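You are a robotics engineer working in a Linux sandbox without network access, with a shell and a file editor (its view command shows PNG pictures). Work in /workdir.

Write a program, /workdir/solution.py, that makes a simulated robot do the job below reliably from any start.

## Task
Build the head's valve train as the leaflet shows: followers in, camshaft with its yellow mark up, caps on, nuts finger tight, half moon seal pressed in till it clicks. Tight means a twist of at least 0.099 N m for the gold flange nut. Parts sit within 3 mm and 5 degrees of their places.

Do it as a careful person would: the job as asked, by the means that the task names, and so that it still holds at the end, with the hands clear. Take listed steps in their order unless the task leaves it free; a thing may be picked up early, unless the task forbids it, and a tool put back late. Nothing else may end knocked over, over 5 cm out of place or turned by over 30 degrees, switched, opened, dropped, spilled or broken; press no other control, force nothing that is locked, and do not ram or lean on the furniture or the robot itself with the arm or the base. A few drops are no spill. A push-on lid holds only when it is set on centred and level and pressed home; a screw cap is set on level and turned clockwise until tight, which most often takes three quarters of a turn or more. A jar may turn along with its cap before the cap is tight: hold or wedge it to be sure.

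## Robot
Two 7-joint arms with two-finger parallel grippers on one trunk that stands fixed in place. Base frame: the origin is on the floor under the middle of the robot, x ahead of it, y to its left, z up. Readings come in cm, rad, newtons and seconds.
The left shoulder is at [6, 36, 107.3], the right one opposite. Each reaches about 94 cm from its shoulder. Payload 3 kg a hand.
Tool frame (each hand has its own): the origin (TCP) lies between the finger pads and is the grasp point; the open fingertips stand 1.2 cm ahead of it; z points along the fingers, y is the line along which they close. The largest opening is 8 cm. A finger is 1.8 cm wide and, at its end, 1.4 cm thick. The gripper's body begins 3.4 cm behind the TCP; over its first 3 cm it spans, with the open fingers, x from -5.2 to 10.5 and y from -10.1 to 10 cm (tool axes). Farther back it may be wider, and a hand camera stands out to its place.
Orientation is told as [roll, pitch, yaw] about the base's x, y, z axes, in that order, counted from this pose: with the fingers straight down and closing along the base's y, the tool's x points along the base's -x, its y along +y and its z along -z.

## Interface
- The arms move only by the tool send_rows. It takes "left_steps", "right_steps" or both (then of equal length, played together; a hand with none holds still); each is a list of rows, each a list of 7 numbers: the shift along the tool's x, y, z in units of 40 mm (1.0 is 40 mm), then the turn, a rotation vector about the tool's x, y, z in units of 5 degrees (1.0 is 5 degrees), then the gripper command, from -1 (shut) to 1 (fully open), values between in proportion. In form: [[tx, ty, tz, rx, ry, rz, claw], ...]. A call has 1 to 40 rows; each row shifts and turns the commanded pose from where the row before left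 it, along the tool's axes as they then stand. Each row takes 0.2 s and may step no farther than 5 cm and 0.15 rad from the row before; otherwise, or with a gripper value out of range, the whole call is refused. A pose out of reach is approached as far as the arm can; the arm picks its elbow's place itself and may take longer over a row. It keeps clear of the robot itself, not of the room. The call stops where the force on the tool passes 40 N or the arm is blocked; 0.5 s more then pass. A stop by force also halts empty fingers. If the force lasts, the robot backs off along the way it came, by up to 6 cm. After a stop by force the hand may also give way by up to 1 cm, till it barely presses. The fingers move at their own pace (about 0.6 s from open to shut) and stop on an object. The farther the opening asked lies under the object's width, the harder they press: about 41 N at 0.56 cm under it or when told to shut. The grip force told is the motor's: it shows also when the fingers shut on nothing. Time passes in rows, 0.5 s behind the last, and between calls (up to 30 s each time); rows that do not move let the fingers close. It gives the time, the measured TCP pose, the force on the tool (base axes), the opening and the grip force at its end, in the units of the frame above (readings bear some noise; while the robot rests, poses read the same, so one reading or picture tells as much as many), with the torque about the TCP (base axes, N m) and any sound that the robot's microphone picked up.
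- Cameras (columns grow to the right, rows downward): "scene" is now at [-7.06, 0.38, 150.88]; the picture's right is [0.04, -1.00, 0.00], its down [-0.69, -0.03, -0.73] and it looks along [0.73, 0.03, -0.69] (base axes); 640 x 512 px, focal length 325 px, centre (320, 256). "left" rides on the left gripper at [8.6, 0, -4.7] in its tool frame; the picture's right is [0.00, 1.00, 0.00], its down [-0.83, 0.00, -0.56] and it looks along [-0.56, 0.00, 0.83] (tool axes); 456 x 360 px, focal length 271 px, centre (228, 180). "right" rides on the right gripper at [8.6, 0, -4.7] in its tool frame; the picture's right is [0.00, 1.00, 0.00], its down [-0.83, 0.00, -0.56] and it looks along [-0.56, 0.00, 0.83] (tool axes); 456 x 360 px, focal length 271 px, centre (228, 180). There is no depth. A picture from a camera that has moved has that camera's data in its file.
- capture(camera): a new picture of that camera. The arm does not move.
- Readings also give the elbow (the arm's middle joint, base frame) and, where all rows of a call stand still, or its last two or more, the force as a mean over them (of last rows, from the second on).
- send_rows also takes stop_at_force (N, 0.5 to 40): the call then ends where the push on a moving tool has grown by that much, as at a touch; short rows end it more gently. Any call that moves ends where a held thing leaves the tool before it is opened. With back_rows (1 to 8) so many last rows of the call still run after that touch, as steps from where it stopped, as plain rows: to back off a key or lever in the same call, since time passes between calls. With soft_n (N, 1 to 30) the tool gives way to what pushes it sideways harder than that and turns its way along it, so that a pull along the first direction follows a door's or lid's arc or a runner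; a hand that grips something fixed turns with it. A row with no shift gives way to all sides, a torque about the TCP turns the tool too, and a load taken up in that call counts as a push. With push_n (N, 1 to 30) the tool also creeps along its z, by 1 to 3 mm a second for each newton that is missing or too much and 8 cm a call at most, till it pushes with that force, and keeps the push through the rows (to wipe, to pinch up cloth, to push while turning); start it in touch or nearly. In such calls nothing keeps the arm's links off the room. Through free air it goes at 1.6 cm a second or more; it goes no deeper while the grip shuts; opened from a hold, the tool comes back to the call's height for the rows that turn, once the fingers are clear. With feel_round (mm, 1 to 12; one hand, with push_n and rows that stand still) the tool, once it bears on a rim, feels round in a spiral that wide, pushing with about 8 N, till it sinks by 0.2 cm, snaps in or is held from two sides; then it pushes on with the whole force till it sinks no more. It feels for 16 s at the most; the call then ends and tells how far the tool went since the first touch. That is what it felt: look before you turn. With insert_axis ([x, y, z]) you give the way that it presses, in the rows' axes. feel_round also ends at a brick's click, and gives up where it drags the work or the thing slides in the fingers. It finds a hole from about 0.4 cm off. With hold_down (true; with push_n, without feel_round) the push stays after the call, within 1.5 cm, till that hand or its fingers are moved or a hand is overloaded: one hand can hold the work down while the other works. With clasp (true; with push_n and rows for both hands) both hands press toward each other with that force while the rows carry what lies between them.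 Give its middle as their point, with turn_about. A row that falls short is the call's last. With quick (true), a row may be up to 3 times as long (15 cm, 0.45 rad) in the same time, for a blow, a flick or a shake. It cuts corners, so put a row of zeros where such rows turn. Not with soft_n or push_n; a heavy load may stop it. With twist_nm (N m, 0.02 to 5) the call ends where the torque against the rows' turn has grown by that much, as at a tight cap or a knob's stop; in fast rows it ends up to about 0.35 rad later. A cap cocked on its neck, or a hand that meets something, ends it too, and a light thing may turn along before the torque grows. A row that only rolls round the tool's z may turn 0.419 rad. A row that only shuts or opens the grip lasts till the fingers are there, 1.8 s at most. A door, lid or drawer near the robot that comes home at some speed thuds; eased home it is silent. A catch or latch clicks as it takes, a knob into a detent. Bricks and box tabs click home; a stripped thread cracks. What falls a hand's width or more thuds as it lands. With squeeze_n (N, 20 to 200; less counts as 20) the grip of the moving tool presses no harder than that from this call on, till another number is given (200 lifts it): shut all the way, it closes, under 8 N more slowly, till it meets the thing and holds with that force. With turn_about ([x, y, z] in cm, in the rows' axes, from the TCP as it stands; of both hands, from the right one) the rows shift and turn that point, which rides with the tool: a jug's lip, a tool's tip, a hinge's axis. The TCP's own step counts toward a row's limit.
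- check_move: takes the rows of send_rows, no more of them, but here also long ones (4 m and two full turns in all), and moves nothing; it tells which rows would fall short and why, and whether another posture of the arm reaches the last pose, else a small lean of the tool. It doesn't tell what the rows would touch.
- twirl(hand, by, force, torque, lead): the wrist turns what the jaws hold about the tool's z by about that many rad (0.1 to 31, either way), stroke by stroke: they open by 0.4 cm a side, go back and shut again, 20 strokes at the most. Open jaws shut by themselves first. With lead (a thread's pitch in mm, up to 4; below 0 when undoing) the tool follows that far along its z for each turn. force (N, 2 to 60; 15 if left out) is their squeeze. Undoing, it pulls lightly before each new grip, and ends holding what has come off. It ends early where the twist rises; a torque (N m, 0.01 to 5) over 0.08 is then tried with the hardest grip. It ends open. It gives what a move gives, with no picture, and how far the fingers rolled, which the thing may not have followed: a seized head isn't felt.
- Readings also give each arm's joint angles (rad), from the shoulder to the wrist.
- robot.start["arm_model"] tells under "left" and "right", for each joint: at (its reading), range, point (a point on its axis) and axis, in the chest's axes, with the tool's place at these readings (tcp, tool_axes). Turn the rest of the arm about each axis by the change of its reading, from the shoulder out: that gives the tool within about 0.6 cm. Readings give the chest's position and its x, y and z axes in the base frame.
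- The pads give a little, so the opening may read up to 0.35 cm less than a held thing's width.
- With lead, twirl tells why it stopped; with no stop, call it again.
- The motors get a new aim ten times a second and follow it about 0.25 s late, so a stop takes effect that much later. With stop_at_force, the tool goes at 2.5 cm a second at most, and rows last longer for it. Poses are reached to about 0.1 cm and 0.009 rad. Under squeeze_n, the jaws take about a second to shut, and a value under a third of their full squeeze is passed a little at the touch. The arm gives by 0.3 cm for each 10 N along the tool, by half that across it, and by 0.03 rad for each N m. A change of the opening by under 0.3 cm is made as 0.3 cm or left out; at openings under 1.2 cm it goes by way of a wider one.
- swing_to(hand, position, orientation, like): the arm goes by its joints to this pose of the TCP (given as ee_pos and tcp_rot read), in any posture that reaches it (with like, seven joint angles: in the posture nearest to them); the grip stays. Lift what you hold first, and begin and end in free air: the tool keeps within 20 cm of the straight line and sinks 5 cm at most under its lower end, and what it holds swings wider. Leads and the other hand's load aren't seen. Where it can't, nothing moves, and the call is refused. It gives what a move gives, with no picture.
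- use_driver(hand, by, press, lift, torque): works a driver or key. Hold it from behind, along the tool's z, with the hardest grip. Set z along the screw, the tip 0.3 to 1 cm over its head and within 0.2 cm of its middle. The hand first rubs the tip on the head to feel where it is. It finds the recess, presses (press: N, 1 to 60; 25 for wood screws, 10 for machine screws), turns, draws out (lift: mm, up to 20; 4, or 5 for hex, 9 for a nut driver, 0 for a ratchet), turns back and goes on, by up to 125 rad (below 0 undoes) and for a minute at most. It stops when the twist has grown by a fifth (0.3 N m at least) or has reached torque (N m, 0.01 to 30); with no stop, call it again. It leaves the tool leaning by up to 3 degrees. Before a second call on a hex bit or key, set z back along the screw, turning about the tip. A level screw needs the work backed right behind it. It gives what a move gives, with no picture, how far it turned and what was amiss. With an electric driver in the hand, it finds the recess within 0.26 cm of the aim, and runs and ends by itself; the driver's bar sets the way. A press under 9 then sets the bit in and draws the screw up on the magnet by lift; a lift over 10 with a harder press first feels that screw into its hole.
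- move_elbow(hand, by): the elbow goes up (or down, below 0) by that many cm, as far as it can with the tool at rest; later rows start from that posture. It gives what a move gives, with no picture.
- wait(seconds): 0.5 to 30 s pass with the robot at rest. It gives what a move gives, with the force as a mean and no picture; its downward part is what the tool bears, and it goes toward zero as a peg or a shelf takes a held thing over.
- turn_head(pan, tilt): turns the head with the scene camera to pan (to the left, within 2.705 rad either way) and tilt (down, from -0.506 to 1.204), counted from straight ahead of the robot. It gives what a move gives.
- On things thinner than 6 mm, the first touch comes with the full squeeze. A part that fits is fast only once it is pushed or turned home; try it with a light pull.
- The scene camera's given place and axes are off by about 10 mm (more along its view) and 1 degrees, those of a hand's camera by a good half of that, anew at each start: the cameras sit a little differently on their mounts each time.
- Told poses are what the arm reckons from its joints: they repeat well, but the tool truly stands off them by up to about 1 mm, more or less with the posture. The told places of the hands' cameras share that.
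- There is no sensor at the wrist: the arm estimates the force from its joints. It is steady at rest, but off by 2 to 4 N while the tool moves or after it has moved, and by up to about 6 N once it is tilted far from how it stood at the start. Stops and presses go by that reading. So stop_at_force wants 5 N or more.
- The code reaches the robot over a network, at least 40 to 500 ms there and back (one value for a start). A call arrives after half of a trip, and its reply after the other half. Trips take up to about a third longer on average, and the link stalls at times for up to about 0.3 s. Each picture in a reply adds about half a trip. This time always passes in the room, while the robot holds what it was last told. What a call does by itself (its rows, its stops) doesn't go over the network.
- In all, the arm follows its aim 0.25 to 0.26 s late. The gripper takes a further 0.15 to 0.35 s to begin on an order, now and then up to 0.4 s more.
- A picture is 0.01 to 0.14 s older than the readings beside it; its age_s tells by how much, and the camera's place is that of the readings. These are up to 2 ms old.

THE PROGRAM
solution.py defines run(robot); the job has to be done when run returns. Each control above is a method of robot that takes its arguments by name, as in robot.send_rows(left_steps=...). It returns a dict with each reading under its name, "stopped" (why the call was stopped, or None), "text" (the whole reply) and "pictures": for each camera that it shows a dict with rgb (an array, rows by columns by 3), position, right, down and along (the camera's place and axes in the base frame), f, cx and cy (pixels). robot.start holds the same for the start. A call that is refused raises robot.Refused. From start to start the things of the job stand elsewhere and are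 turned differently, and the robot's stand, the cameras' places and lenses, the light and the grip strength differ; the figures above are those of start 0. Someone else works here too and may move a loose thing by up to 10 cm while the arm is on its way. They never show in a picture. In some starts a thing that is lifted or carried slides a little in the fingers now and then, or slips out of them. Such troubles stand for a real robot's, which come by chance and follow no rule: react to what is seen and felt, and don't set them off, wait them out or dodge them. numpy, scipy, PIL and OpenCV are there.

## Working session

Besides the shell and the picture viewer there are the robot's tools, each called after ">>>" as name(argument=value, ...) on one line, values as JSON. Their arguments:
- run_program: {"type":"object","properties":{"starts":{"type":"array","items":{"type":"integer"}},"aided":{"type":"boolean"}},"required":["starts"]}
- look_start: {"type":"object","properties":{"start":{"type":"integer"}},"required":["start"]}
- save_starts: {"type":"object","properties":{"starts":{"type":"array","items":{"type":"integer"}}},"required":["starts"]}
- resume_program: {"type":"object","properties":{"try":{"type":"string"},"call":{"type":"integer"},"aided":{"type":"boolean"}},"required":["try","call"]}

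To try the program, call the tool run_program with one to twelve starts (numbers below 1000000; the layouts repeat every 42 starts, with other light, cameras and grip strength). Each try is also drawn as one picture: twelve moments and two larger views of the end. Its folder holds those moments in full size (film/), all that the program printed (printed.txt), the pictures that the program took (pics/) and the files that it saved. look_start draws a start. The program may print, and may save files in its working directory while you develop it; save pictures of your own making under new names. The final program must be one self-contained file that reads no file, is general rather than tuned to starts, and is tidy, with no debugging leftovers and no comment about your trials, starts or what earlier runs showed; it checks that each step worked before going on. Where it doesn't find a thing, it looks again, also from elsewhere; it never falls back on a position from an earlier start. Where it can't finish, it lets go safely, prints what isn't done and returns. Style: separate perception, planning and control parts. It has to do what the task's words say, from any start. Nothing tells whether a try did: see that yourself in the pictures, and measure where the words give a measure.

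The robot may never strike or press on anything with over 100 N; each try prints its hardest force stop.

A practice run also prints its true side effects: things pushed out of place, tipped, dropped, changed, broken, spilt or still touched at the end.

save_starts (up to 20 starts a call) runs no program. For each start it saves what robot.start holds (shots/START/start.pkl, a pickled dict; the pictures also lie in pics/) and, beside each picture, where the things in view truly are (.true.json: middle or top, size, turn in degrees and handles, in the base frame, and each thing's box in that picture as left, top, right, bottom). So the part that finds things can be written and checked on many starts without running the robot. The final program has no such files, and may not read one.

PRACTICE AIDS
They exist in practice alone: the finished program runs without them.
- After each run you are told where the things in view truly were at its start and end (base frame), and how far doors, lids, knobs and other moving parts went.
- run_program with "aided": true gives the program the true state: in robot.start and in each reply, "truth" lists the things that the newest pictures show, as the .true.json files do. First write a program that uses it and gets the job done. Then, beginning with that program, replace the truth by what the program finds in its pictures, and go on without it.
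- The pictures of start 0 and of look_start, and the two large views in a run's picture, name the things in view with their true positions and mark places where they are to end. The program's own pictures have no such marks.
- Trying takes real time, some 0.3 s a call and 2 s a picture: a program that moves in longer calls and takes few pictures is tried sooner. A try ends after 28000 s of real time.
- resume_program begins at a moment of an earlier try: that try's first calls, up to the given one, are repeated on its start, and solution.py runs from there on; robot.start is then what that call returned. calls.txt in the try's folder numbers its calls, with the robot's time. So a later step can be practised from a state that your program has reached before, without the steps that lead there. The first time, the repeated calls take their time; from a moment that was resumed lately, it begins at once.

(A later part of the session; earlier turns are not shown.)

```bash
cd /workdir; cat dev/src/d_finding.py dev/src/f_control.py
```

```text
def peaks(scores, apart, floor, count):
    """Row and column of the highest local maxima."""
    highest = cv2.dilate(scores, np.ones((2 * apart + 1,) * 2, np.uint8))
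    cells = np.argwhere((scores >= highest) & (scores > floor))
    return cells[np.argsort(-scores[tuple(cells.T)])[:count]]


def bolt_holes_near(view, centre, radius):
    """Points of a level plane that look like one of the head's bolt holes, the best first."""
    scale = 10
    colours, points, shown = view.plan(centre, radius, scale)
    distance = np.hypot(*np.mgrid[-8:9, -8:9]) / scale
    template = np.clip((distance - BOLT_HOLE_RADIUS) * 6 + 0.5, 0, 1).astype(np.float32)
    scores = np.pad(cv2.matchTemplate(np.log(colours.mean(2) + 10), template, cv2.TM_CCOEFF_NORMED), 8) * shown
    return points[tuple(peaks(scores, 8, 0.65, 40).T)]


def find_head(view):
    """A first pose of the head from the pattern of its bolt holes, or None."""
    best, most = None, 6
    pattern = BOLT_HOLES[:, 0] + 1j * BOLT_HOLES[:, 1]
    for depth in (24, 27, 30, 33, 37):
        below = view.eye - [0, 0, depth]
        spots = (bolt_holes_near(view, below, 0.9 * depth) - below) @ [1, 1j, 0]
        for (a, b), row in itertools.product(itertools.permutations(spots, 2), range(4)):
            factor = (b - a) / (pattern[row + 4] - pattern[row])
            if not 0.85 < abs(factor) < 1.15 or factor.real < 0:
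                continue
            gaps = np.abs((a + factor * (pattern - pattern[row]))[:, None] - spots)
            met = gaps.min(1) < 0.9
            if met.sum() > most:
                factor, middle = np.polyfit(pattern[met], spots[gaps.argmin(1)[met]], 1)
                place = view.eye + np.array([middle.real, middle.imag, -depth]) / abs(factor)
                best = shift(*place) @ spin(z=np.angle(factor, deg=True)) @ shift(z=-BOLT_HOLES[0, 2])
                most = met.sum()
    return best


def bolt_hole_pixel(view, near, doubt):
    """The pixel of the middle of the bolt hole near a point, or None if no round hole shows there."""
    grey = view.rgb.mean(2)
    outward = np.c_[arc(1, count=32), np.zeros(32)]
    circle = np.c_[outward[:, :2], np.ones(32)]
    radii = np.linspace(0.2, 0.8, 25)
    for centre in bolt_holes_near(view, near, doubt + 1)[:3]:
        for _ in range(4):
            spokes = sample(grey, view.project(centre + radii[:, None] * outward[:, None]))
            rise = np.maximum(np.diff(np.sqrt(spokes + 5)), 0) ** 2
            rim = rise @ (radii[1:] + radii[:-1]) / 2 / (rise.sum(1) + 1e-6)
            fit = np.linalg.lstsq(circle, rim, rcond=None)[0]
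            centre = centre + [fit[0], fit[1], 0]
        dark = spokes[:, -1].min() > 1.3 * spokes[:, 0].mean()
        if dark and np.std(rim - circle @ fit) < 0.045 and abs(fit[2] - BOLT_HOLE_RADIUS) < 0.09:
            return view.project(centre)
    return None


class Calibration:
    """Fits the head's pose and the camera's place on the hand to the bolt holes in several views."""

    PRIOR = np.array([5, 5, 5, 10, 0.7, 0.7, 0.7, 0.7, 0.7, 0.7])
    WOBBLE = np.array([0.03, 0.03, 0.03, 0.06, 0.06, 0.06])

    def __init__(self):
        self.head, self.mount = np.eye(4), CAMERA_MOUNT
        self.middle, self.prior = np.zeros(10), self.PRIOR.copy()
        self.sightings = []
        self.misfit = np.inf

    def add(self, view):
        view.mount = self.mount
        doubt = 3.0 if len(self.sightings) < 3 else 1.0
        pixels = [bolt_hole_pixel(view, hole, doubt) for hole in apply(self.head, BOLT_HOLES)]
        seen = [k for k, pixel in enumerate(pixels) if pixel is not None]
        if len(seen) >= 3:
            self.sightings.append((view, BOLT_HOLES[seen], np.array([pixels[k] for k in seen])))
            self.solve()

    def fix_height(self, height):
        """Takes in the head's height as a touch has told it."""
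        self.middle[2], self.prior[2] = height, 0.02
        self.solve()

    @staticmethod
    def poses(values):
        return shift(*values[:3]) @ spin(z=values[3]), CAMERA_MOUNT @ shift(*values[4:7]) @ spin(*values[7:10])

    def misses(self, values):
        head, mount = self.poses(values)
        return np.concatenate([
            (view.project(apply(head, holes), mount @ shift(*wobble[:3]) @ spin(*wobble[3:])) - pixels).ravel()
            for (view, holes, pixels), wobble in zip(self.sightings, values[10:].reshape(-1, 6))])

    def solve(self):
        spread = np.r_[self.prior, np.tile(self.WOBBLE, len(self.sightings))]
        middle = np.r_[self.middle, np.zeros(6 * len(self.sightings))]
        fit = least_squares(lambda v: np.r_[self.misses(v) / 0.2, (v - middle) / spread], middle, loss="soft_l1")
        self.head, self.mount = self.poses(fit.x)
        self.misfit = np.median(np.abs(self.misses(fit.x)))


def loose_freedoms(sideways, height, turn):
    return np.eye(6)[[0, 1, 2, 5]] * np.array([sideways, sideways, height, turn])[:, None]


def sighted_freedoms(part, view, sideways, height):
    """The doubt about a resting part that was seen in one picture: most along the line of sight."""
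    freedoms = loose_freedoms(sideways, height, 1.5 if part.kind is CAMSHAFT else 10)
    sight = view.eye - part.centre
    freedoms[2, :3] = sight * height / sight[2]
    return freedoms[:3] if part.kind is FOLLOWER and abs(part.pose[2, 2]) > 0.99 else freedoms


def tilt_freedoms(angle):
    return np.vstack([loose_freedoms(0.25, 0.35, 0)[:3], angle * np.eye(6)[3:5]])


def held_freedoms(tool):
    """The doubt about a held part: it may sink between the pads and turn between them."""
    across, none = tool[:3, 1], np.zeros(3)
    return np.array([[0, 0, 0.5, 0, 0, 0], np.r_[0.12 * across, none], np.r_[none, 8 * across]])


def wooden(colours):
    red, green, blue = np.moveaxis(colours + 4, -1, 0)
    return (red > 1.3 * blue) & (green > 0.6 * red) & (green < 0.92 * red) & (blue > 0.4 * green)


def golden(colours):
    red, green, blue = np.moveaxis(colours + 4, -1, 0)
    return (blue < 0.62 * green) & (green > 0.68 * red - 4) & (green < 1.05 * red)


def colour_fit(part, view):
    """From 0 to 1, how well the picture has the part's colours where the part would be."""
    def colours(points):
        return view.colours(apply(part.pose, points))

    if part.cradled:
        ends = wooden(colours([[x, 0, -0.84] for x in (-2.05, 2.05)]))
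        others = wooden(colours([[0, 0, 0], [0, -1.8, -1.75], [0, 1.8, -1.75], [-3.5, 0, -1.75], [3.5, 0, -1.75]]))
        return ends.any() and not others.any()
    if part.kind is CAMSHAFT:
        return 0.7 if mark_angle(part.pose, view) is None else 1.0
    inner = colours(part.shape.centre + 0.7 * (visible_rows(part, view)[:, 0] - part.shape.centre))
    if part.kind is FOLLOWER and part.upright:
        inner = colours(np.c_[arc(0.8), np.full(24, 2.6)])
    if part.kind is NUT:
        return golden(inner).mean() > 0.6
    usual = np.median(inner, 0)
    grey = usual.max() < 1.35 * usual.min() + 5
    return grey and (part.kind is not SEAL or usual.mean() < np.percentile(view.rgb, 85))


def likely_places(model, colours, scale):
    """Where in a picture from above the colours allow for such a part."""
    if model.kind is NUT:
        return cv2.blur(golden(colours).astype(np.float32), (scale, scale)) > 0.3
    if model.cradled:
        _, labels, stats, _ = cv2.connectedComponentsWithStats(wooden(colours).astype(np.uint8))
        small = (stats[:, 2:4].max(1) < 7 * scale) & (stats[:, 4] > 0.3 * scale ** 2)
        return cv2.distanceTransform((~small[labels]).astype(np.uint8), cv2.DIST_L2, 3) < 2.2 * scale
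    return True


def likeness(part, views):
    """How well some pictures show a part as it is thought to lie, from 0 to 1."""
    return np.mean([agreement(part, view) * colour_fit(part, view) for view in views])


def spot_parts(model, view, centre, radius, count):
    """Where, round a point of a level surface, the picture might show a part in the model's posture."""
    scale = 4 if model.kind is CAMSHAFT else 9
    size = np.linalg.norm(model.shape.points - model.shape.centre, axis=1).max()
    span = model.kind.symmetry if abs(model.pose[2, 2]) > 0.99 else 360
    yaws = np.arange(0, span, min(15, np.degrees(2.2 / scale / size)))
    part = model.resting(*centre)
    level = np.percentile(apply(part.pose, visible_rows(part, view)[:, 0])[:, 2], 70)
    colours, points, shown = view.plan(np.r_[centre[:2], level], radius + size, scale)
    field = edge_field(colours) * shown
    half = int(size * scale * 1.3) + 3
    scores = []
    for yaw in yaws:
        part = model.resting(*centre, yaw)
        rows = visible_rows(part, view)
        spots, ahead, darker = (
            on_level(apply(part.pose, rows[:, 0] + 0.01 * step), view.eye, level) - (centre[0] + 1j * centre[1])
            for step in (0, rows[:, 1], rows[:, 3]))
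        normals = 1j * (ahead - spots) / np.abs(ahead - spots)
        bright = -normals * np.sign(((darker - spots) * normals.conj()).real) * rows[:, 3].any(1)
        cells = np.clip(np.round(np.c_[spots.imag, spots.real] * scale).astype(int) + half, 0, 2 * half)
        weights = 1 / np.sum((normals[:, None] * normals.conj()).real ** 8, 1)
        score = correlate(field ** 2, cells, weights * normals ** 2, half)
        score += correlate(field, cells, weights * bright, half)
        scores.append(score / (weights @ (1 + np.abs(bright))))
    near = np.linalg.norm(points[..., :2] - centre[:2], axis=2) < radius
    best = np.max(scores, 0) * near * likely_places(model, colours, scale)
    return [model.resting(*points[row, column, :2], centre[2], yaws[np.argmax([score[row, column] for score in scores])])
            for row, column in peaks(best.astype(np.float32), scale, 0.05, count)]


def on_level(points, eye, level):
    """Where the lines from the eye through points meet a level plane, as x + iy."""
    return (eye + (points - eye) * ((level - eye[2]) / (points[:, 2:] - eye[2]))) @ [1, 1j, 0]


def correlate(field, cells, values, half):
    kernel = np.zeros((2 * half + 1,) * 2, complex)
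    np.add.at(kernel, tuple(cells.T), values)
    return sum(cv2.filter2D(part(field).astype(np.float32), -1, part(kernel).astype(np.float32))
               for part in (np.real, np.imag))


def mark_angle(pose, view):
    """By how much a camshaft is rolled about its y away from this pose, or None if its mark does not show."""
    angles = np.arange(-180.0, 180.0, 0.5)
    ring = np.c_[MARK_RADIUS * sin(angles), np.full(len(angles), SPROCKET_Y), MARK_RADIUS * cos(angles)]
    facing = (ring * [1, 0, 1]) @ apply(inverse(pose), view.eye) > 0
    colours = view.colours(apply(pose, ring))
    yellow = golden(colours) & (colours[:, 1] > 50) & facing & view.shows(apply(pose, ring))
    spread = np.mean(np.exp(1j * np.radians(angles[yellow]))) if yellow.sum() > 8 else 0
    return np.angle(spread, deg=True) if abs(spread) > 0.98 else None


def bare_spots(views, relief):
    """Rows of x, y, level and the room round it for the bare bench that the pictures show round the head."""
    scale = 4
    plans = [view.plan(np.array([0, 0, BENCH_Z]), 40, scale) for view in views]
    points = plans[0][1]
    by_head = (np.abs(points[..., 0]) < 20) & (np.abs(points[..., 1] - 7) < 22)
    bare = np.zeros(points.shape[:2], bool)
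    for view, (colours, _, shown) in zip(views, plans):
        tones = np.log(cv2.GaussianBlur(colours, (0, 0), 1) + 8)
        slope = np.hypot(cv2.Sobel(tones, -1, 1, 0), cv2.Sobel(tones, -1, 0, 1)).max(2) / 8 * scale
        smooth = shown & (slope < 0.3) & (points[..., 0] < 12) & ~wooden(colours)
        smooth[smooth] = ~relief.hides(points[smooth], view.eye)
        if np.sum(smooth & by_head) > 30 * scale ** 2:
            change = tones - np.median(tones[smooth & by_head], 0)
            bare |= smooth & (np.ptp(change, axis=2) < 0.1) & (np.abs(change.mean(2) + 0.1) < 0.6)
    room = cv2.distanceTransform(bare.astype(np.uint8), cv2.DIST_L2, 5) / scale
    return np.c_[points[room > 1.5], room[room > 1.5]]


# ============================================================================
# Control: an arm, commanded in the head's frame
# ============================================================================

class Lost(Trouble):
    """A part is not where it was thought to be, on the bench or in the fingers."""


class Stuck(Exception):
    """The job cannot be finished."""


class Arm:
    """Sends poses as rows and keeps track of the commanded pose, its aim."""

    EASY_JOINTS = np.array([-0.6, 0.35, 0, 1.6, 0, 1.2, -0.8])

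    def __init__(self, robot, side, readings):
        self.robot, self.side, self.readings = robot, side, readings
        self.sign = 1 if side == "left" else -1
        self.origin = np.eye(4)
        self.mount = CAMERA_MOUNT
        self.aim = self.pose
        self.opening = 8.0
        self.parked = False
        self.shunned = []
        self.heard_click = False

    @property
    def pose(self):
        roll, pitch, yaw = np.degrees(self.readings[self.side + "_tcp_rot"])
        return inverse(self.origin) @ tool_pose(self.readings[self.side + "_ee_pos"], yaw, pitch, roll)

    @property
    def gap(self):
        return self.readings[self.side + "_finger_gap"]

    @property
    def shoulder(self):
        return apply(inverse(self.origin), np.add(self.readings["chest position"], [6, 36 * self.sign, 0]))

    @property
    def parking(self):
        return inverse(self.origin) @ tool_pose((60, 74 * self.sign, 112), -10 * self.sign)

    @property
    def contorted(self):
        """Whether the shoulder or the wrist has flipped over, which leaves the arm little room to move."""
        joints = np.array(self.readings[self.side + "_joint angles"])
        return np.any(np.abs(joints[[0, 2, 4]]) > [1.9, 1.5, 2.0]) or joints[5] < -0.1

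    def rebase(self, origin):
        """From now on, reckons from this pose of the present frame."""
        self.origin = self.origin @ origin
        self.aim = inverse(origin) @ self.aim

    def look(self):
        return View(self.robot.capture(camera=self.side)["pictures"][self.side], self.pose, self.mount, self.gap)

    def play(self, steps, **options):
        """Plays poses, and numbers as finger openings; tells why the robot stopped, if it did."""
        for first in range(0, len(steps), 40):
            rows = []
            for step in steps[first:first + 40]:
                pose, self.opening = (self.aim, step) if np.isscalar(step) else (step, self.opening)
                change = inverse(self.aim) @ pose
                turn = Rotation.from_matrix(change[:3, :3]).as_rotvec(degrees=True)
                rows.append(np.round([*change[:3, 3] / 4, *turn / 5, self.opening / 4 - 1], 7).tolist())
                self.aim = pose
            try:
                self.readings.update(self.robot.send_rows(**{self.side + "_steps": rows}, **options))
            except self.robot.Refused as refusal:
                self.aim = self.pose
                raise Trouble(f"a move was refused: {refusal}") from refusal
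            self.heard_click |= any(sound in self.readings["text"] for sound in ("click", "snap"))
            stop = self.readings["stopped"]
            if stop:
                self.aim = self.pose
                if "left the tool" in stop:
                    raise Lost("the part left the fingers")
                return stop
        return None

    def off_aim(self):
        miss = inverse(self.aim) @ self.pose
        return np.linalg.norm(miss[:3, 3]) > 0.45 or Rotation.from_matrix(miss[:3, :3]).magnitude() > 0.04

    def follow(self, poses):
        """Goes through free air to the last pose and comes to rest there."""
        goal = poses[-1]
        for _ in range(3):
            stop = self.play(poses + [goal] * 2)
            if stop:
                raise Trouble(f"the {self.side} arm was stopped on its way: {stop}")
            if not self.off_aim():
                miss = inverse(self.aim) @ self.pose
                turn = Rotation.from_matrix(miss[:3, :3]).as_rotvec(degrees=True)
                self.aim = self.aim @ shift(*miss[:3, 3] / 2) @ spin(*turn / 2)
                return
            self.aim = self.pose
            poses = glide(self, self.aim, goal)
        raise Trouble(f"the {self.side} arm falls short")

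    def swing_home(self):
        """Goes by the joints to the parking pose, in an easy posture."""
        home = self.origin @ self.parking
        orientation = Rotation.from_matrix((home @ FINGERS_DOWN)[:3, :3]).as_euler("xyz")
        like = self.EASY_JOINTS * [self.sign, 1, 1, 1, 1, 1, 1]
        try:
            self.readings.update(self.robot.swing_to(
                hand=self.side, position=home[:3, 3].tolist(), orientation=orientation.tolist(), like=like.tolist()))
        except self.robot.Refused as refusal:
            raise Trouble(f"a swing was refused: {refusal}") from refusal
        self.aim = self.pose

    def go(self, goal, step=2.0):
        self.follow(glide(self, self.aim, goal, step))

    def rise(self, height):
        self.go(within_reach(self, shift(z=height) @ self.aim))

    def touch(self, goal, force, step=0.2):
        """Goes slowly toward a goal; tells whether something was in the way."""
        stop = self.play(glide(self, self.aim, goal, step) + [goal], stop_at_force=force)
        if self.off_aim():
            self.aim = self.pose
        return stop is not None

    def feel_in(self, width_mm):
        """Feels round on a rim till the held part sinks in; tells whether it was felt to be in."""
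        stop = self.play([self.aim] * 3, push_n=6, feel_round=width_mm, insert_axis=(-self.aim[2, :3]).tolist())
        self.aim = self.pose
        return "held from two sides" in (stop or "")

    def open_to(self, opening):
        self.play([float(min(opening, 8)), self.aim])

    def close(self, squeeze):
        self.play([0.0, self.aim, self.aim], squeeze_n=squeeze)

    def press(self, pose, span, force, step=0.1):
        """Presses down through a span of heights over a pose and lifts off again; returns where it stopped."""
        self.go(shift(z=span[0]) @ pose)
        self.touch(shift(z=span[1]) @ pose, force, step)
        height = self.pose[2, 3] - pose[2, 3]
        self.go(shift(z=span[0]) @ pose)
        return height
```

```bash
cd /workdir; cat dev/src/e_planning.py
```

```text
# ============================================================================
# Planning: which arm takes a part, with which grip, and along which way
# ============================================================================

REACH = 71.2
YAW_RANGE = 152
UPPER_ARM, FOREARM = 32.66, 39.28
UNKNOWN_TOP = BENCH_Z + 5


def wrist_at(arm, poses):
    """Where the wrist's joints meet: behind the tool, and off its axis toward the shoulder."""
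    axes = poses[..., :3, 2]
    behind = poses[..., :3, 3] - WRIST_BACK * axes
    inward = arm.shoulder - behind
    inward = inward - np.sum(inward * axes, -1, keepdims=True) * axes
    return behind + WRIST_OFFSET * inward / np.linalg.norm(inward, axis=-1, keepdims=True)


def stretch(arm, poses):
    """The distance from the shoulder to the wrist, which sets what the arm can reach."""
    return np.linalg.norm(wrist_at(arm, poses) - arm.shoulder, axis=-1)


def easy_yaw(arm, positions):
    """The tool's yaw at which the wrist is in the middle of its travel."""
    way = positions - arm.shoulder
    return np.degrees(np.arctan2(way[..., 1], way[..., 0])) - 45 * arm.sign


def wrist_turn(arm, poses):
    yaws = np.degrees(np.arctan2(-poses[..., 1, 0], -poses[..., 0, 0]))
    return wrap(yaws - easy_yaw(arm, poses[..., :3, 3]))


def corner_angle(side, other_side, opposite):
    return np.degrees(np.arccos(np.clip((side ** 2 + other_side ** 2 - opposite ** 2) / (2 * side * other_side), -1, 1)))


def posture_cost(arm, poses, reach=REACH):
    """How near each tool pose brings an arm with its elbow up to a joint's end or to a singularity."""
    way = wrist_at(arm, poses) - arm.shoulder
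    span, level = np.linalg.norm(way, axis=1), np.linalg.norm(way[:, :2], axis=1)
    outward = way * [1, 1, 0] / level[:, None]
    slope = np.degrees(np.arctan2(level, -way[:, 2]))
    shoulder_lean = 165.4 - slope - corner_angle(UPPER_ARM, span, FOREARM)
    forearm_lean = slope - corner_angle(FOREARM, span, UPPER_ARM) - 12.1
    bend = forearm_lean - np.degrees(np.arctan2(np.sum(poses[:, :3, 2] * outward, 1), -poses[:, 2, 2]))
    forearm = outward * sin(forearm_lean)[:, None] - np.outer(cos(forearm_lean), [0, 0, 1])
    x, y, _ = np.einsum("nij,ni->jn", poses[:, :3, :3], forearm)
    turns = np.abs(wrist_turn(arm, poses))
    leaning_turns = np.abs(wrap(np.degrees(np.arctan2(-y, -x)) + 45 * arm.sign))
    costs = (0.5 * np.maximum(span - 69.5, 0) + 0.02 * np.maximum(np.maximum(turns, leaning_turns) - 135, 0)
             + 0.1 * np.maximum(28 - bend, 0) + 0.2 * np.maximum(12 - bend, 0) + 0.15 * np.maximum(10 - shoulder_lean, 0))
    able = (span < reach) & (turns < YAW_RANGE) & np.where(bend > 10, leaning_turns < YAW_RANGE + 10, bend > -29)
    return np.where(able, costs, np.inf)


def within_reach(arm, pose):
    """The pose, drawn toward the shoulder as far as the arm needs."""
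    inward = (arm.shoulder - pose[:3, 3]) * [1, 1, 0]
    while stretch(arm, pose) > REACH + 0.2:
        pose = shift(*0.2 * inward / np.linalg.norm(inward)) @ pose
    return pose


def bearings(arm, pose):
    """A tool pose as the shoulder sees it: heading, distance, height, the two leans, and the twist."""
    x, y, z = pose[:3, 3] - arm.shoulder
    heading = np.degrees(np.arctan2(y, x))
    rotation = Rotation.from_matrix((spin(z=-heading) @ pose @ FINGERS_DOWN)[:3, :3])
    twist = wrap(2 * np.degrees(np.arctan2(*rotation.as_quat()[2:])) + 45 * arm.sign) - 45 * arm.sign
    lean = (rotation * Rotation.from_euler("z", -twist, degrees=True)).as_rotvec(degrees=True)
    return np.array([heading, np.hypot(x, y), z, *lean[:2], twist])


def glide(arm, start, goal, step=4.0):
    """The poses from one to another in an arc round the shoulder, with the wrist turning the way that it can."""
    def poses(count):
        return [shift(*arm.shoulder) @ spin(z=heading) @ shift(distance, 0, z) @ spin(*lean) @ spin(z=twist) @ FINGERS_DOWN
                for heading, distance, z, *lean, twist in np.linspace(bearings(arm, start), bearings(arm, goal), count + 1)]

    sample = np.array(poses(6))
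    changes = inverse(sample[:-1]) @ sample[1:]
    turn = np.degrees(Rotation.from_matrix(changes[:, :3, :3]).magnitude()).max()
    return poses(int(6 * max(np.linalg.norm(changes[:, :3, 3], axis=1).max() / step, turn / 8)) + 1)[1:]


class Relief:
    """The heights of what stands on the bench, as a map in the head's frame."""

    CELL, HALF = 0.2, 60

    def __init__(self, parts, rest):
        tops = [(apply(pose, [[x + i * dx, y + j * dy, top] for i in (-1, 1) for j in (-1, 1)]))
                for pose, blocks in [(np.eye(4), FIXED_BLOCKS), (RACK_POSE, RACK_BLOCKS), (rest, REST_BLOCKS)]
                if pose is not None for x, y, dx, dy, top in blocks]
        tops += [apply(part.pose, prism.corners) for part in parts for prism in part.shape.prisms]
        heights = np.full((round(2 * self.HALF / self.CELL),) * 2, BENCH_Z, np.float32)
        for corners in sorted(tops, key=lambda corners: corners[:, 2].max()):
            cv2.fillConvexPoly(heights, cv2.convexHull(self.cells(corners)), float(corners[:, 2].max()))
        self.lean = cv2.erode(heights, np.ones((3, 3), np.uint8))
        self.tight, self.roomy = (
            cv2.dilate(heights, cv2.getStructuringElement(cv2.MORPH_ELLIPSE, (size, size))) for size in (3, 13))

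    def cells(self, points):
        cells = np.round((points[..., :2] + self.HALF) / self.CELL)
        return np.clip(cells, 0, 2 * self.HALF / self.CELL - 1).astype(np.int32)

    def hides(self, points, eye):
        """Which points lie in or behind something, as seen from the eye."""
        rays = points[..., None, :] + np.linspace(0, 0.9, 60)[:, None] ** 2 * (eye - points[..., None, :])
        columns, rows = np.moveaxis(self.cells(rays), -1, 0)
        return np.any(rays[..., 2] < self.lean[rows, columns] - 0.25, -1)

    def room(self, points):
        """How high each set of points is over the map: reckoned tightly, and with a margin to the sides."""
        columns, rows = np.moveaxis(self.cells(points), -1, 0)
        return [(points[..., 2] - heights[rows, columns]).min(-1) for heights in (self.tight, self.roomy)]


def placed(poses, points):
    return points @ poses[:, :3, :3].transpose(0, 2, 1) + poses[:, None, :3, 3]


def hand_at(arm, poses):
    """For each tool pose, points on the hand's body and on the wrist."""
    return np.concatenate([placed(poses, HAND_BODY), wrist_at(arm, poses)[:, None] + WRIST_JOINT], 1)


def strain(arm, relief, poses, opening, reach=REACH):
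    """How awkward each tool pose is; infinite where the arm cannot take it or the hand would hit something."""
    costs = posture_cost(arm, poses, reach)
    able = np.isfinite(costs)
    body = hand_at(arm, poses[able])
    (body_room, body_margin), (finger_room, _) = (
        relief.room(body), relief.room(placed(poses[able], finger_points(opening))))
    lowest = body[..., 2].min(1)
    cramped = 0.4 * np.maximum(UNKNOWN_TOP - lowest, 0) + 0.5 * np.clip(0.3 - body_margin, 0, 1.5)
    costs[able] += np.where((body_room > 0) & (finger_room > 0) & (lowest > BENCH_Z + 1.6), cramped, np.inf)
    for pose in arm.shunned:
        costs += 4 * np.all(np.abs(poses - pose)[:, :3] < [0.3, 0.3, 0.3, 1.5], (1, 2))
    return costs


def route(arm, relief, goal, load, clearance=1.5):
    """The poses from where the arm is to a goal: up as far as needed, across, and down."""
    start = arm.aim
    across = np.array([within_reach(arm, pose) for pose in [start] + glide(arm, start, goal, 1.0)])
    ahead = np.vstack([finger_points(arm.gap), finger_points(max(arm.gap, arm.opening)), load])
    points = np.concatenate([hand_at(arm, across), placed(across, ahead)], 1)
    clear = np.minimum(relief.room(points)[1], points[..., 2].min(1) - BENCH_Z - 1.3)
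    height = np.max(across[:, 2, 3] + clearance - clear)
    first, last = (within_reach(arm, shift(z=max(0, height - pose[2, 3])) @ pose) for pose in (start, goal))
    way = [within_reach(arm, pose) for pose in glide(arm, first, last)]
    if first[2, 3] > start[2, 3]:
        way = [within_reach(arm, pose) for pose in glide(arm, start, shift(z=height - start[2, 3]) @ start, 2.0)] + [first] + way
    if last[2, 3] > goal[2, 3]:
        way += [last] * 2 + [within_reach(arm, pose) for pose in glide(arm, shift(z=height - goal[2, 3]) @ goal, goal, 2.0)]
    return [step for before, after in zip([start] + way, way + [goal]) for step in glide(arm, before, after, 4.8)]


def looking_at(point, distance, yaw, pitch, roll=0):
    """The tool pose whose camera has a point in the middle of its free view."""
    tool = tool_pose((0, 0, 0), yaw, pitch, roll)
    return shift(*point - apply(tool @ CAMERA_MOUNT, [0, -distance * sin(8), distance * cos(8)])) @ tool


def plan_blind_look(arm, point):
    """A tool pose that looks down on a point from so high that nothing on the bench is in the way, or None."""
    choices = np.array(list(itertools.product(range(0, 360, 30), (36, 25))))
    poses = np.array([looking_at(point, 32.5, *choice) for choice in choices])
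    costs = posture_cost(arm, poses) + np.abs(sin(choices[:, 0])) + 0.15 * (36 - choices[:, 1])
    return poses[costs.argmin()] if np.isfinite(costs.min()) else None


def plan_head_look(arm, relief, turn, pitch):
    """A tool pose with about this turn of the wrist and this pitch that shows many bolt holes, or None."""
    choices = np.array(list(itertools.product((0, -5, 5, -10, 10), (22, 26), range(-5, 56, 10), range(-30, 31, 15))))
    yaw = easy_yaw(arm, np.zeros(3)) - arm.sign * turn
    poses = np.array([looking_at([0, y, FLOOR_Z], distance, yaw, *lean) for y, distance, *lean in choices])
    cameras = poses @ CAMERA_MOUNT
    across, down, depth = np.moveaxis(placed(inverse(cameras), BOLT_HOLES), -1, 0)
    sights = cameras[:, None, :3, 3] - BOLT_HOLES
    steep = sights[..., 2] > cos(36) * np.linalg.norm(sights, axis=2)
    shown = np.sum(steep & (np.abs(across / depth) < 0.75) & (np.abs(down / depth + 0.13) < 0.44), 1)
    costs = strain(arm, relief, shift(z=-3) @ poses, 8) + np.abs(choices[:, 2:] - [pitch, 0]) @ [0.12, 0.04] - shown
    costs[(shown < 3) | (stretch(arm, poses) > REACH)] = np.inf
    return poses[costs.argmin()] if np.isfinite(costs.min()) else None


def plan_look(arms, relief, point, distance, unlike=None):
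    """The arm and the tool pose that look down on a point best, if need be unlike a camera at another place."""
    choices = np.array(list(itertools.product((distance, distance + 4, distance + 9), range(0, 360, 30), (42, 32, 20, 5))))
    poses = np.array([looking_at(point, *choice) for choice in choices])
    eyes = (poses @ CAMERA_MOUNT)[:, :3, 3]
    flaws = 0.25 * (choices[:, 0] - distance) + 0.1 * (42 - choices[:, 2])
    flaws += [5 * relief.hides(point + [0, 0, 1.5], eye) for eye in eyes]
    if unlike is not None:
        flaws += [0.15 * max(0, 40 - angle_between(eye - point, unlike - point)) for eye in eyes]
    costs = np.array([strain(arm, relief, shift(z=-2) @ poses, 8) + flaws + 0.7 * arm.parked
                      + np.abs(wrist_turn(arm, poses) - wrist_turn(arm, arm.aim)) / 200 for arm in arms])
    if not np.isfinite(costs.min()):
        raise Trouble("no camera gets over that place")
    side, best = np.unravel_index(costs.argmin(), costs.shape)
    return arms[side], poses[best]


def tips_on(point, yaw, pitch):
    """The tool pose in which the lowest edge of the shut fingers lies on a point."""
    tool = tool_pose((0, 0, 0), yaw, pitch)
    return shift(*point - apply(tool, [-0.9 * np.sign(pitch), 0, 1.2])) @ tool


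def plan_press(arms, relief, points, yaws):
    """The arm and the tool pose that set the shut fingers on one of some points most squarely."""
    choices = list(itertools.product(points, yaws, (0, -8, 8, -15, 15, -22, 22)))
    poses = np.array([tips_on(np.array(point), yaw, pitch) for point, yaw, pitch in choices])
    leans = np.array([abs(pitch) for _, _, pitch in choices])
    costs = np.array([strain(arm, relief, shift(z=0.4) @ poses, 0) + leans / 5 + arm.parked for arm in arms])
    if not np.isfinite(costs.min()):
        raise Trouble("no fingertip gets to that place")
    side, best = np.unravel_index(costs.argmin(), costs.shape)
    return arms[side], poses[best]


@dataclass(eq=False)
class Grip:
    """The tool's pose in a part's frame, and the part's width between the pads.

    A grip that is not square reaches farther, but is only good for shifting a part on the bench.
    """

    pose: np.ndarray
    width: float
    cost: float
    square: bool = True


def grip_from_above(tips, yaw, pitch, width, roll=0, aside=0.0, cost=0.0):
    """A grip on a part's z axis, or aside from it along y, with the fingertips' lowest corner at a given height."""
    height = tips + 1.2 * cos(pitch) + 0.9 * abs(sin(pitch))
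    return Grip(tool_pose((0, aside, height), yaw, pitch, roll), width, cost + (pitch / 22) ** 2 + abs(roll) / 2, roll == 0)


PITCHES = (0, -5, 5, -8, 8, -11, 11, -15, 15, -19, 19, -23, 23, -27, 27, 32)
SLANTS = [(pitch, roll) for pitch in range(-24, 25, 6) for roll in range(-21, 22, 3) if roll]
DEPTHS = [(0.95, 0), (1.3, 1.5), (1.7, 4)]
GRIPS = {
    FOLLOWER: [grip_from_above(tips, 0, pitch, 3.0, cost=cost) for tips, cost in DEPTHS for pitch in PITCHES]
    + [grip_from_above(1.0, 0, pitch, 3.0, roll) for pitch, roll in SLANTS],
    CAP: [grip_from_above(1.3, 0, pitch, 1.6) for pitch in PITCHES],
    NUT: [grip_from_above(0.3, 0, pitch, 1.3) for pitch in PITCHES],
    SEAL: [grip_from_above(-0.85, 0, pitch, 1.3) for pitch in PITCHES]
    + [grip_from_above(-0.85, 0, pitch, 1.3, roll) for pitch, roll in SLANTS]
    + [grip_from_above(-0.45 - abs(pitch) / 90, 90, pitch, 3.35, aside=aside) for pitch in PITCHES[:9] for aside in (-0.15, 0.15)],
    CAMSHAFT: [Grip(tool_pose((0, -4.75, 0), yaw, 0, roll) @ shift(z=-0.3), 2.2, (roll / 30) ** 2)
               for yaw in (90, -90) for roll in range(-45, 46, 5)],
}
OPEN_TO_TAKE, OPEN_TO_LEAVE = 1.3, 0.7


def alike(kind, pose):
    """All the poses in which a part looks as it does in this one."""
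    return np.array([pose @ spin(z=angle) for angle in range(0, 360, kind.symmetry)])


def rate_grips(choices, relief, kind, pose, slack):
    """For each pair of arm and grip that can have a part in this pose: the cost, and the tool's pose."""
    rated, poses = {}, alike(kind, pose)
    for arm, grip in choices:
        tools = poses @ grip.pose
        costs = strain(arm, relief, tools, grip.width + slack) + np.abs(wrist_turn(arm, tools)) / 500
        if np.isfinite(costs.min()):
            rated[arm, grip] = costs.min() + grip.cost / 2, tools[costs.argmin()]
    return rated


@dataclass
class Leg:
    """One carry of a part: to its goal or, if it is not the last leg, to a place on the bench."""

    arm: object
    grip: Grip
    take: np.ndarray
    leave: np.ndarray
    last: bool
    cost: float


def legs_between(takes, leaves, last, further=0.0):
    return [Leg(*choice, takes[choice][1], leaves[choice][1], last, takes[choice][0] + leaves[choice][0] + further)
            for choice in takes if choice in leaves]


def cheapest(legs):
    return min(legs, key=lambda leg: leg.cost, default=None)


def rate_goal(arms, relief, kind, goal):
    square = [grip for grip in GRIPS[kind] if grip.square]
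    return rate_grips(itertools.product(arms, square), relief, kind, goal, OPEN_TO_LEAVE)


def plan_direct(arms, relief, part, goal):
    """The best way to carry a part to its goal in one leg, or None."""
    leaves = rate_goal(arms, relief, part.kind, goal)
    return cheapest(legs_between(rate_grips(leaves, relief, part.kind, part.pose, OPEN_TO_TAKE), leaves, True))


def remoteness(arms, points):
    """How far points are from the farther shoulder."""
    return np.max([np.linalg.norm(points[..., :2] - arm.shoulder[:2], axis=-1) for arm in arms], 0)


def resting_places(arms, relief, kind, spots):
    """Upright poses on spots of (x, y, level, room), each with a cost; the handiest for both arms come first."""
    size = np.linalg.norm((kind.shape.points - kind.shape.centre)[:, :2], axis=1).max()
    spots = spots[spots[:, 3] > size + 0.5]
    spots = spots[relief.room(spots[:, None, :3] + np.c_[arc(size), np.full(24, 0.1)])[1] > 0]
    chosen = []
    for spot in spots[np.argsort(np.maximum(remoteness(arms, spots), 76) - 4 * np.minimum(spots[:, 3] - size, 2))]:
        if len(chosen) < 50 and all(np.linalg.norm(spot[:2] - other[:2]) > 1.8 for other in chosen):
            chosen.append(spot)
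    return [(Part(kind, np.eye(4)).resting(x, y, level, yaw).pose, max(0, 2 + size - room))
            for x, y, level, room in chosen for yaw in range(0, kind.symmetry, 30)]


def plan_relay(arms, relief, part, goal, spots):
    """A leg to a place on the bench from where another arm or another grip does better, or None."""
    kind = part.kind
    for square in (True, False):
        choices = itertools.product(arms, [grip for grip in GRIPS[kind] if grip.square == square])
        takes = rate_grips(choices, relief, kind, part.pose, OPEN_TO_TAKE)
        if takes:
            break
    takes = dict(sorted(takes.items(), key=lambda item: item[1][0])[:12])
    leaves = rate_goal(arms, relief, kind, goal)
    legs = []
    for place, cramped in resting_places(arms, relief, kind, spots) if takes and leaves else []:
        onward = cheapest(legs_between(rate_grips(leaves, relief, kind, place, OPEN_TO_TAKE + 0.4), leaves, True))
        if onward or remoteness(arms, place[:3, 3]) < remoteness(arms, part.centre) - 3:
            further = cramped + (onward.cost if onward else 20)
            legs += legs_between(takes, rate_grips(takes, relief, kind, place, OPEN_TO_TAKE), False, further)
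        if sum(leg.cost < 20 for leg in legs) > 150:
            break
    return cheapest(legs)


@dataclass
class Strokes:
    """How a nut is turned: from the first yaw clockwise by the sweep, again and again."""

    arm: object
    pitch: float
    first: float
    sweep: float


def nut_tool(stud, tips, yaw, pitch):
    return shift(*stud[:2]) @ grip_from_above(tips, yaw, pitch, 1.3).pose


def plan_strokes(arms, relief, stud, tips):
    """The arm and the lean that turn a nut farthest in one stroke with the least lean."""
    options = []
    turns = np.arange(-150, 151, 10)
    for arm, pitch in itertools.product(arms, (0, -5, -10, -15, -20, -24, 10, 20, 28)):
        yaws = easy_yaw(arm, stud) + turns
        poses = np.array([nut_tool(stud, tips, yaw, pitch) for yaw in yaws])
        costs = strain(arm, relief, poses, 2.2, REACH - 0.6 if pitch else REACH)
        for sweep in (60, 120, 180, 240):
            windows = np.lib.stride_tricks.sliding_window_view(costs + np.abs(turns) / 1000, sweep // 10 + 1).max(1)
            cost = windows.min() + 180 / sweep + (pitch / 18) ** 2 + 0.5 * bool(pitch) + 0.3 * arm.parked
            options.append((cost, Strokes(arm, pitch, yaws[windows.argmin()] + sweep, sweep)))
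    cost, strokes = min(options, key=lambda option: option[0])
    if not np.isfinite(cost):
        raise Trouble("no arm can turn the nut")
    return strokes
```

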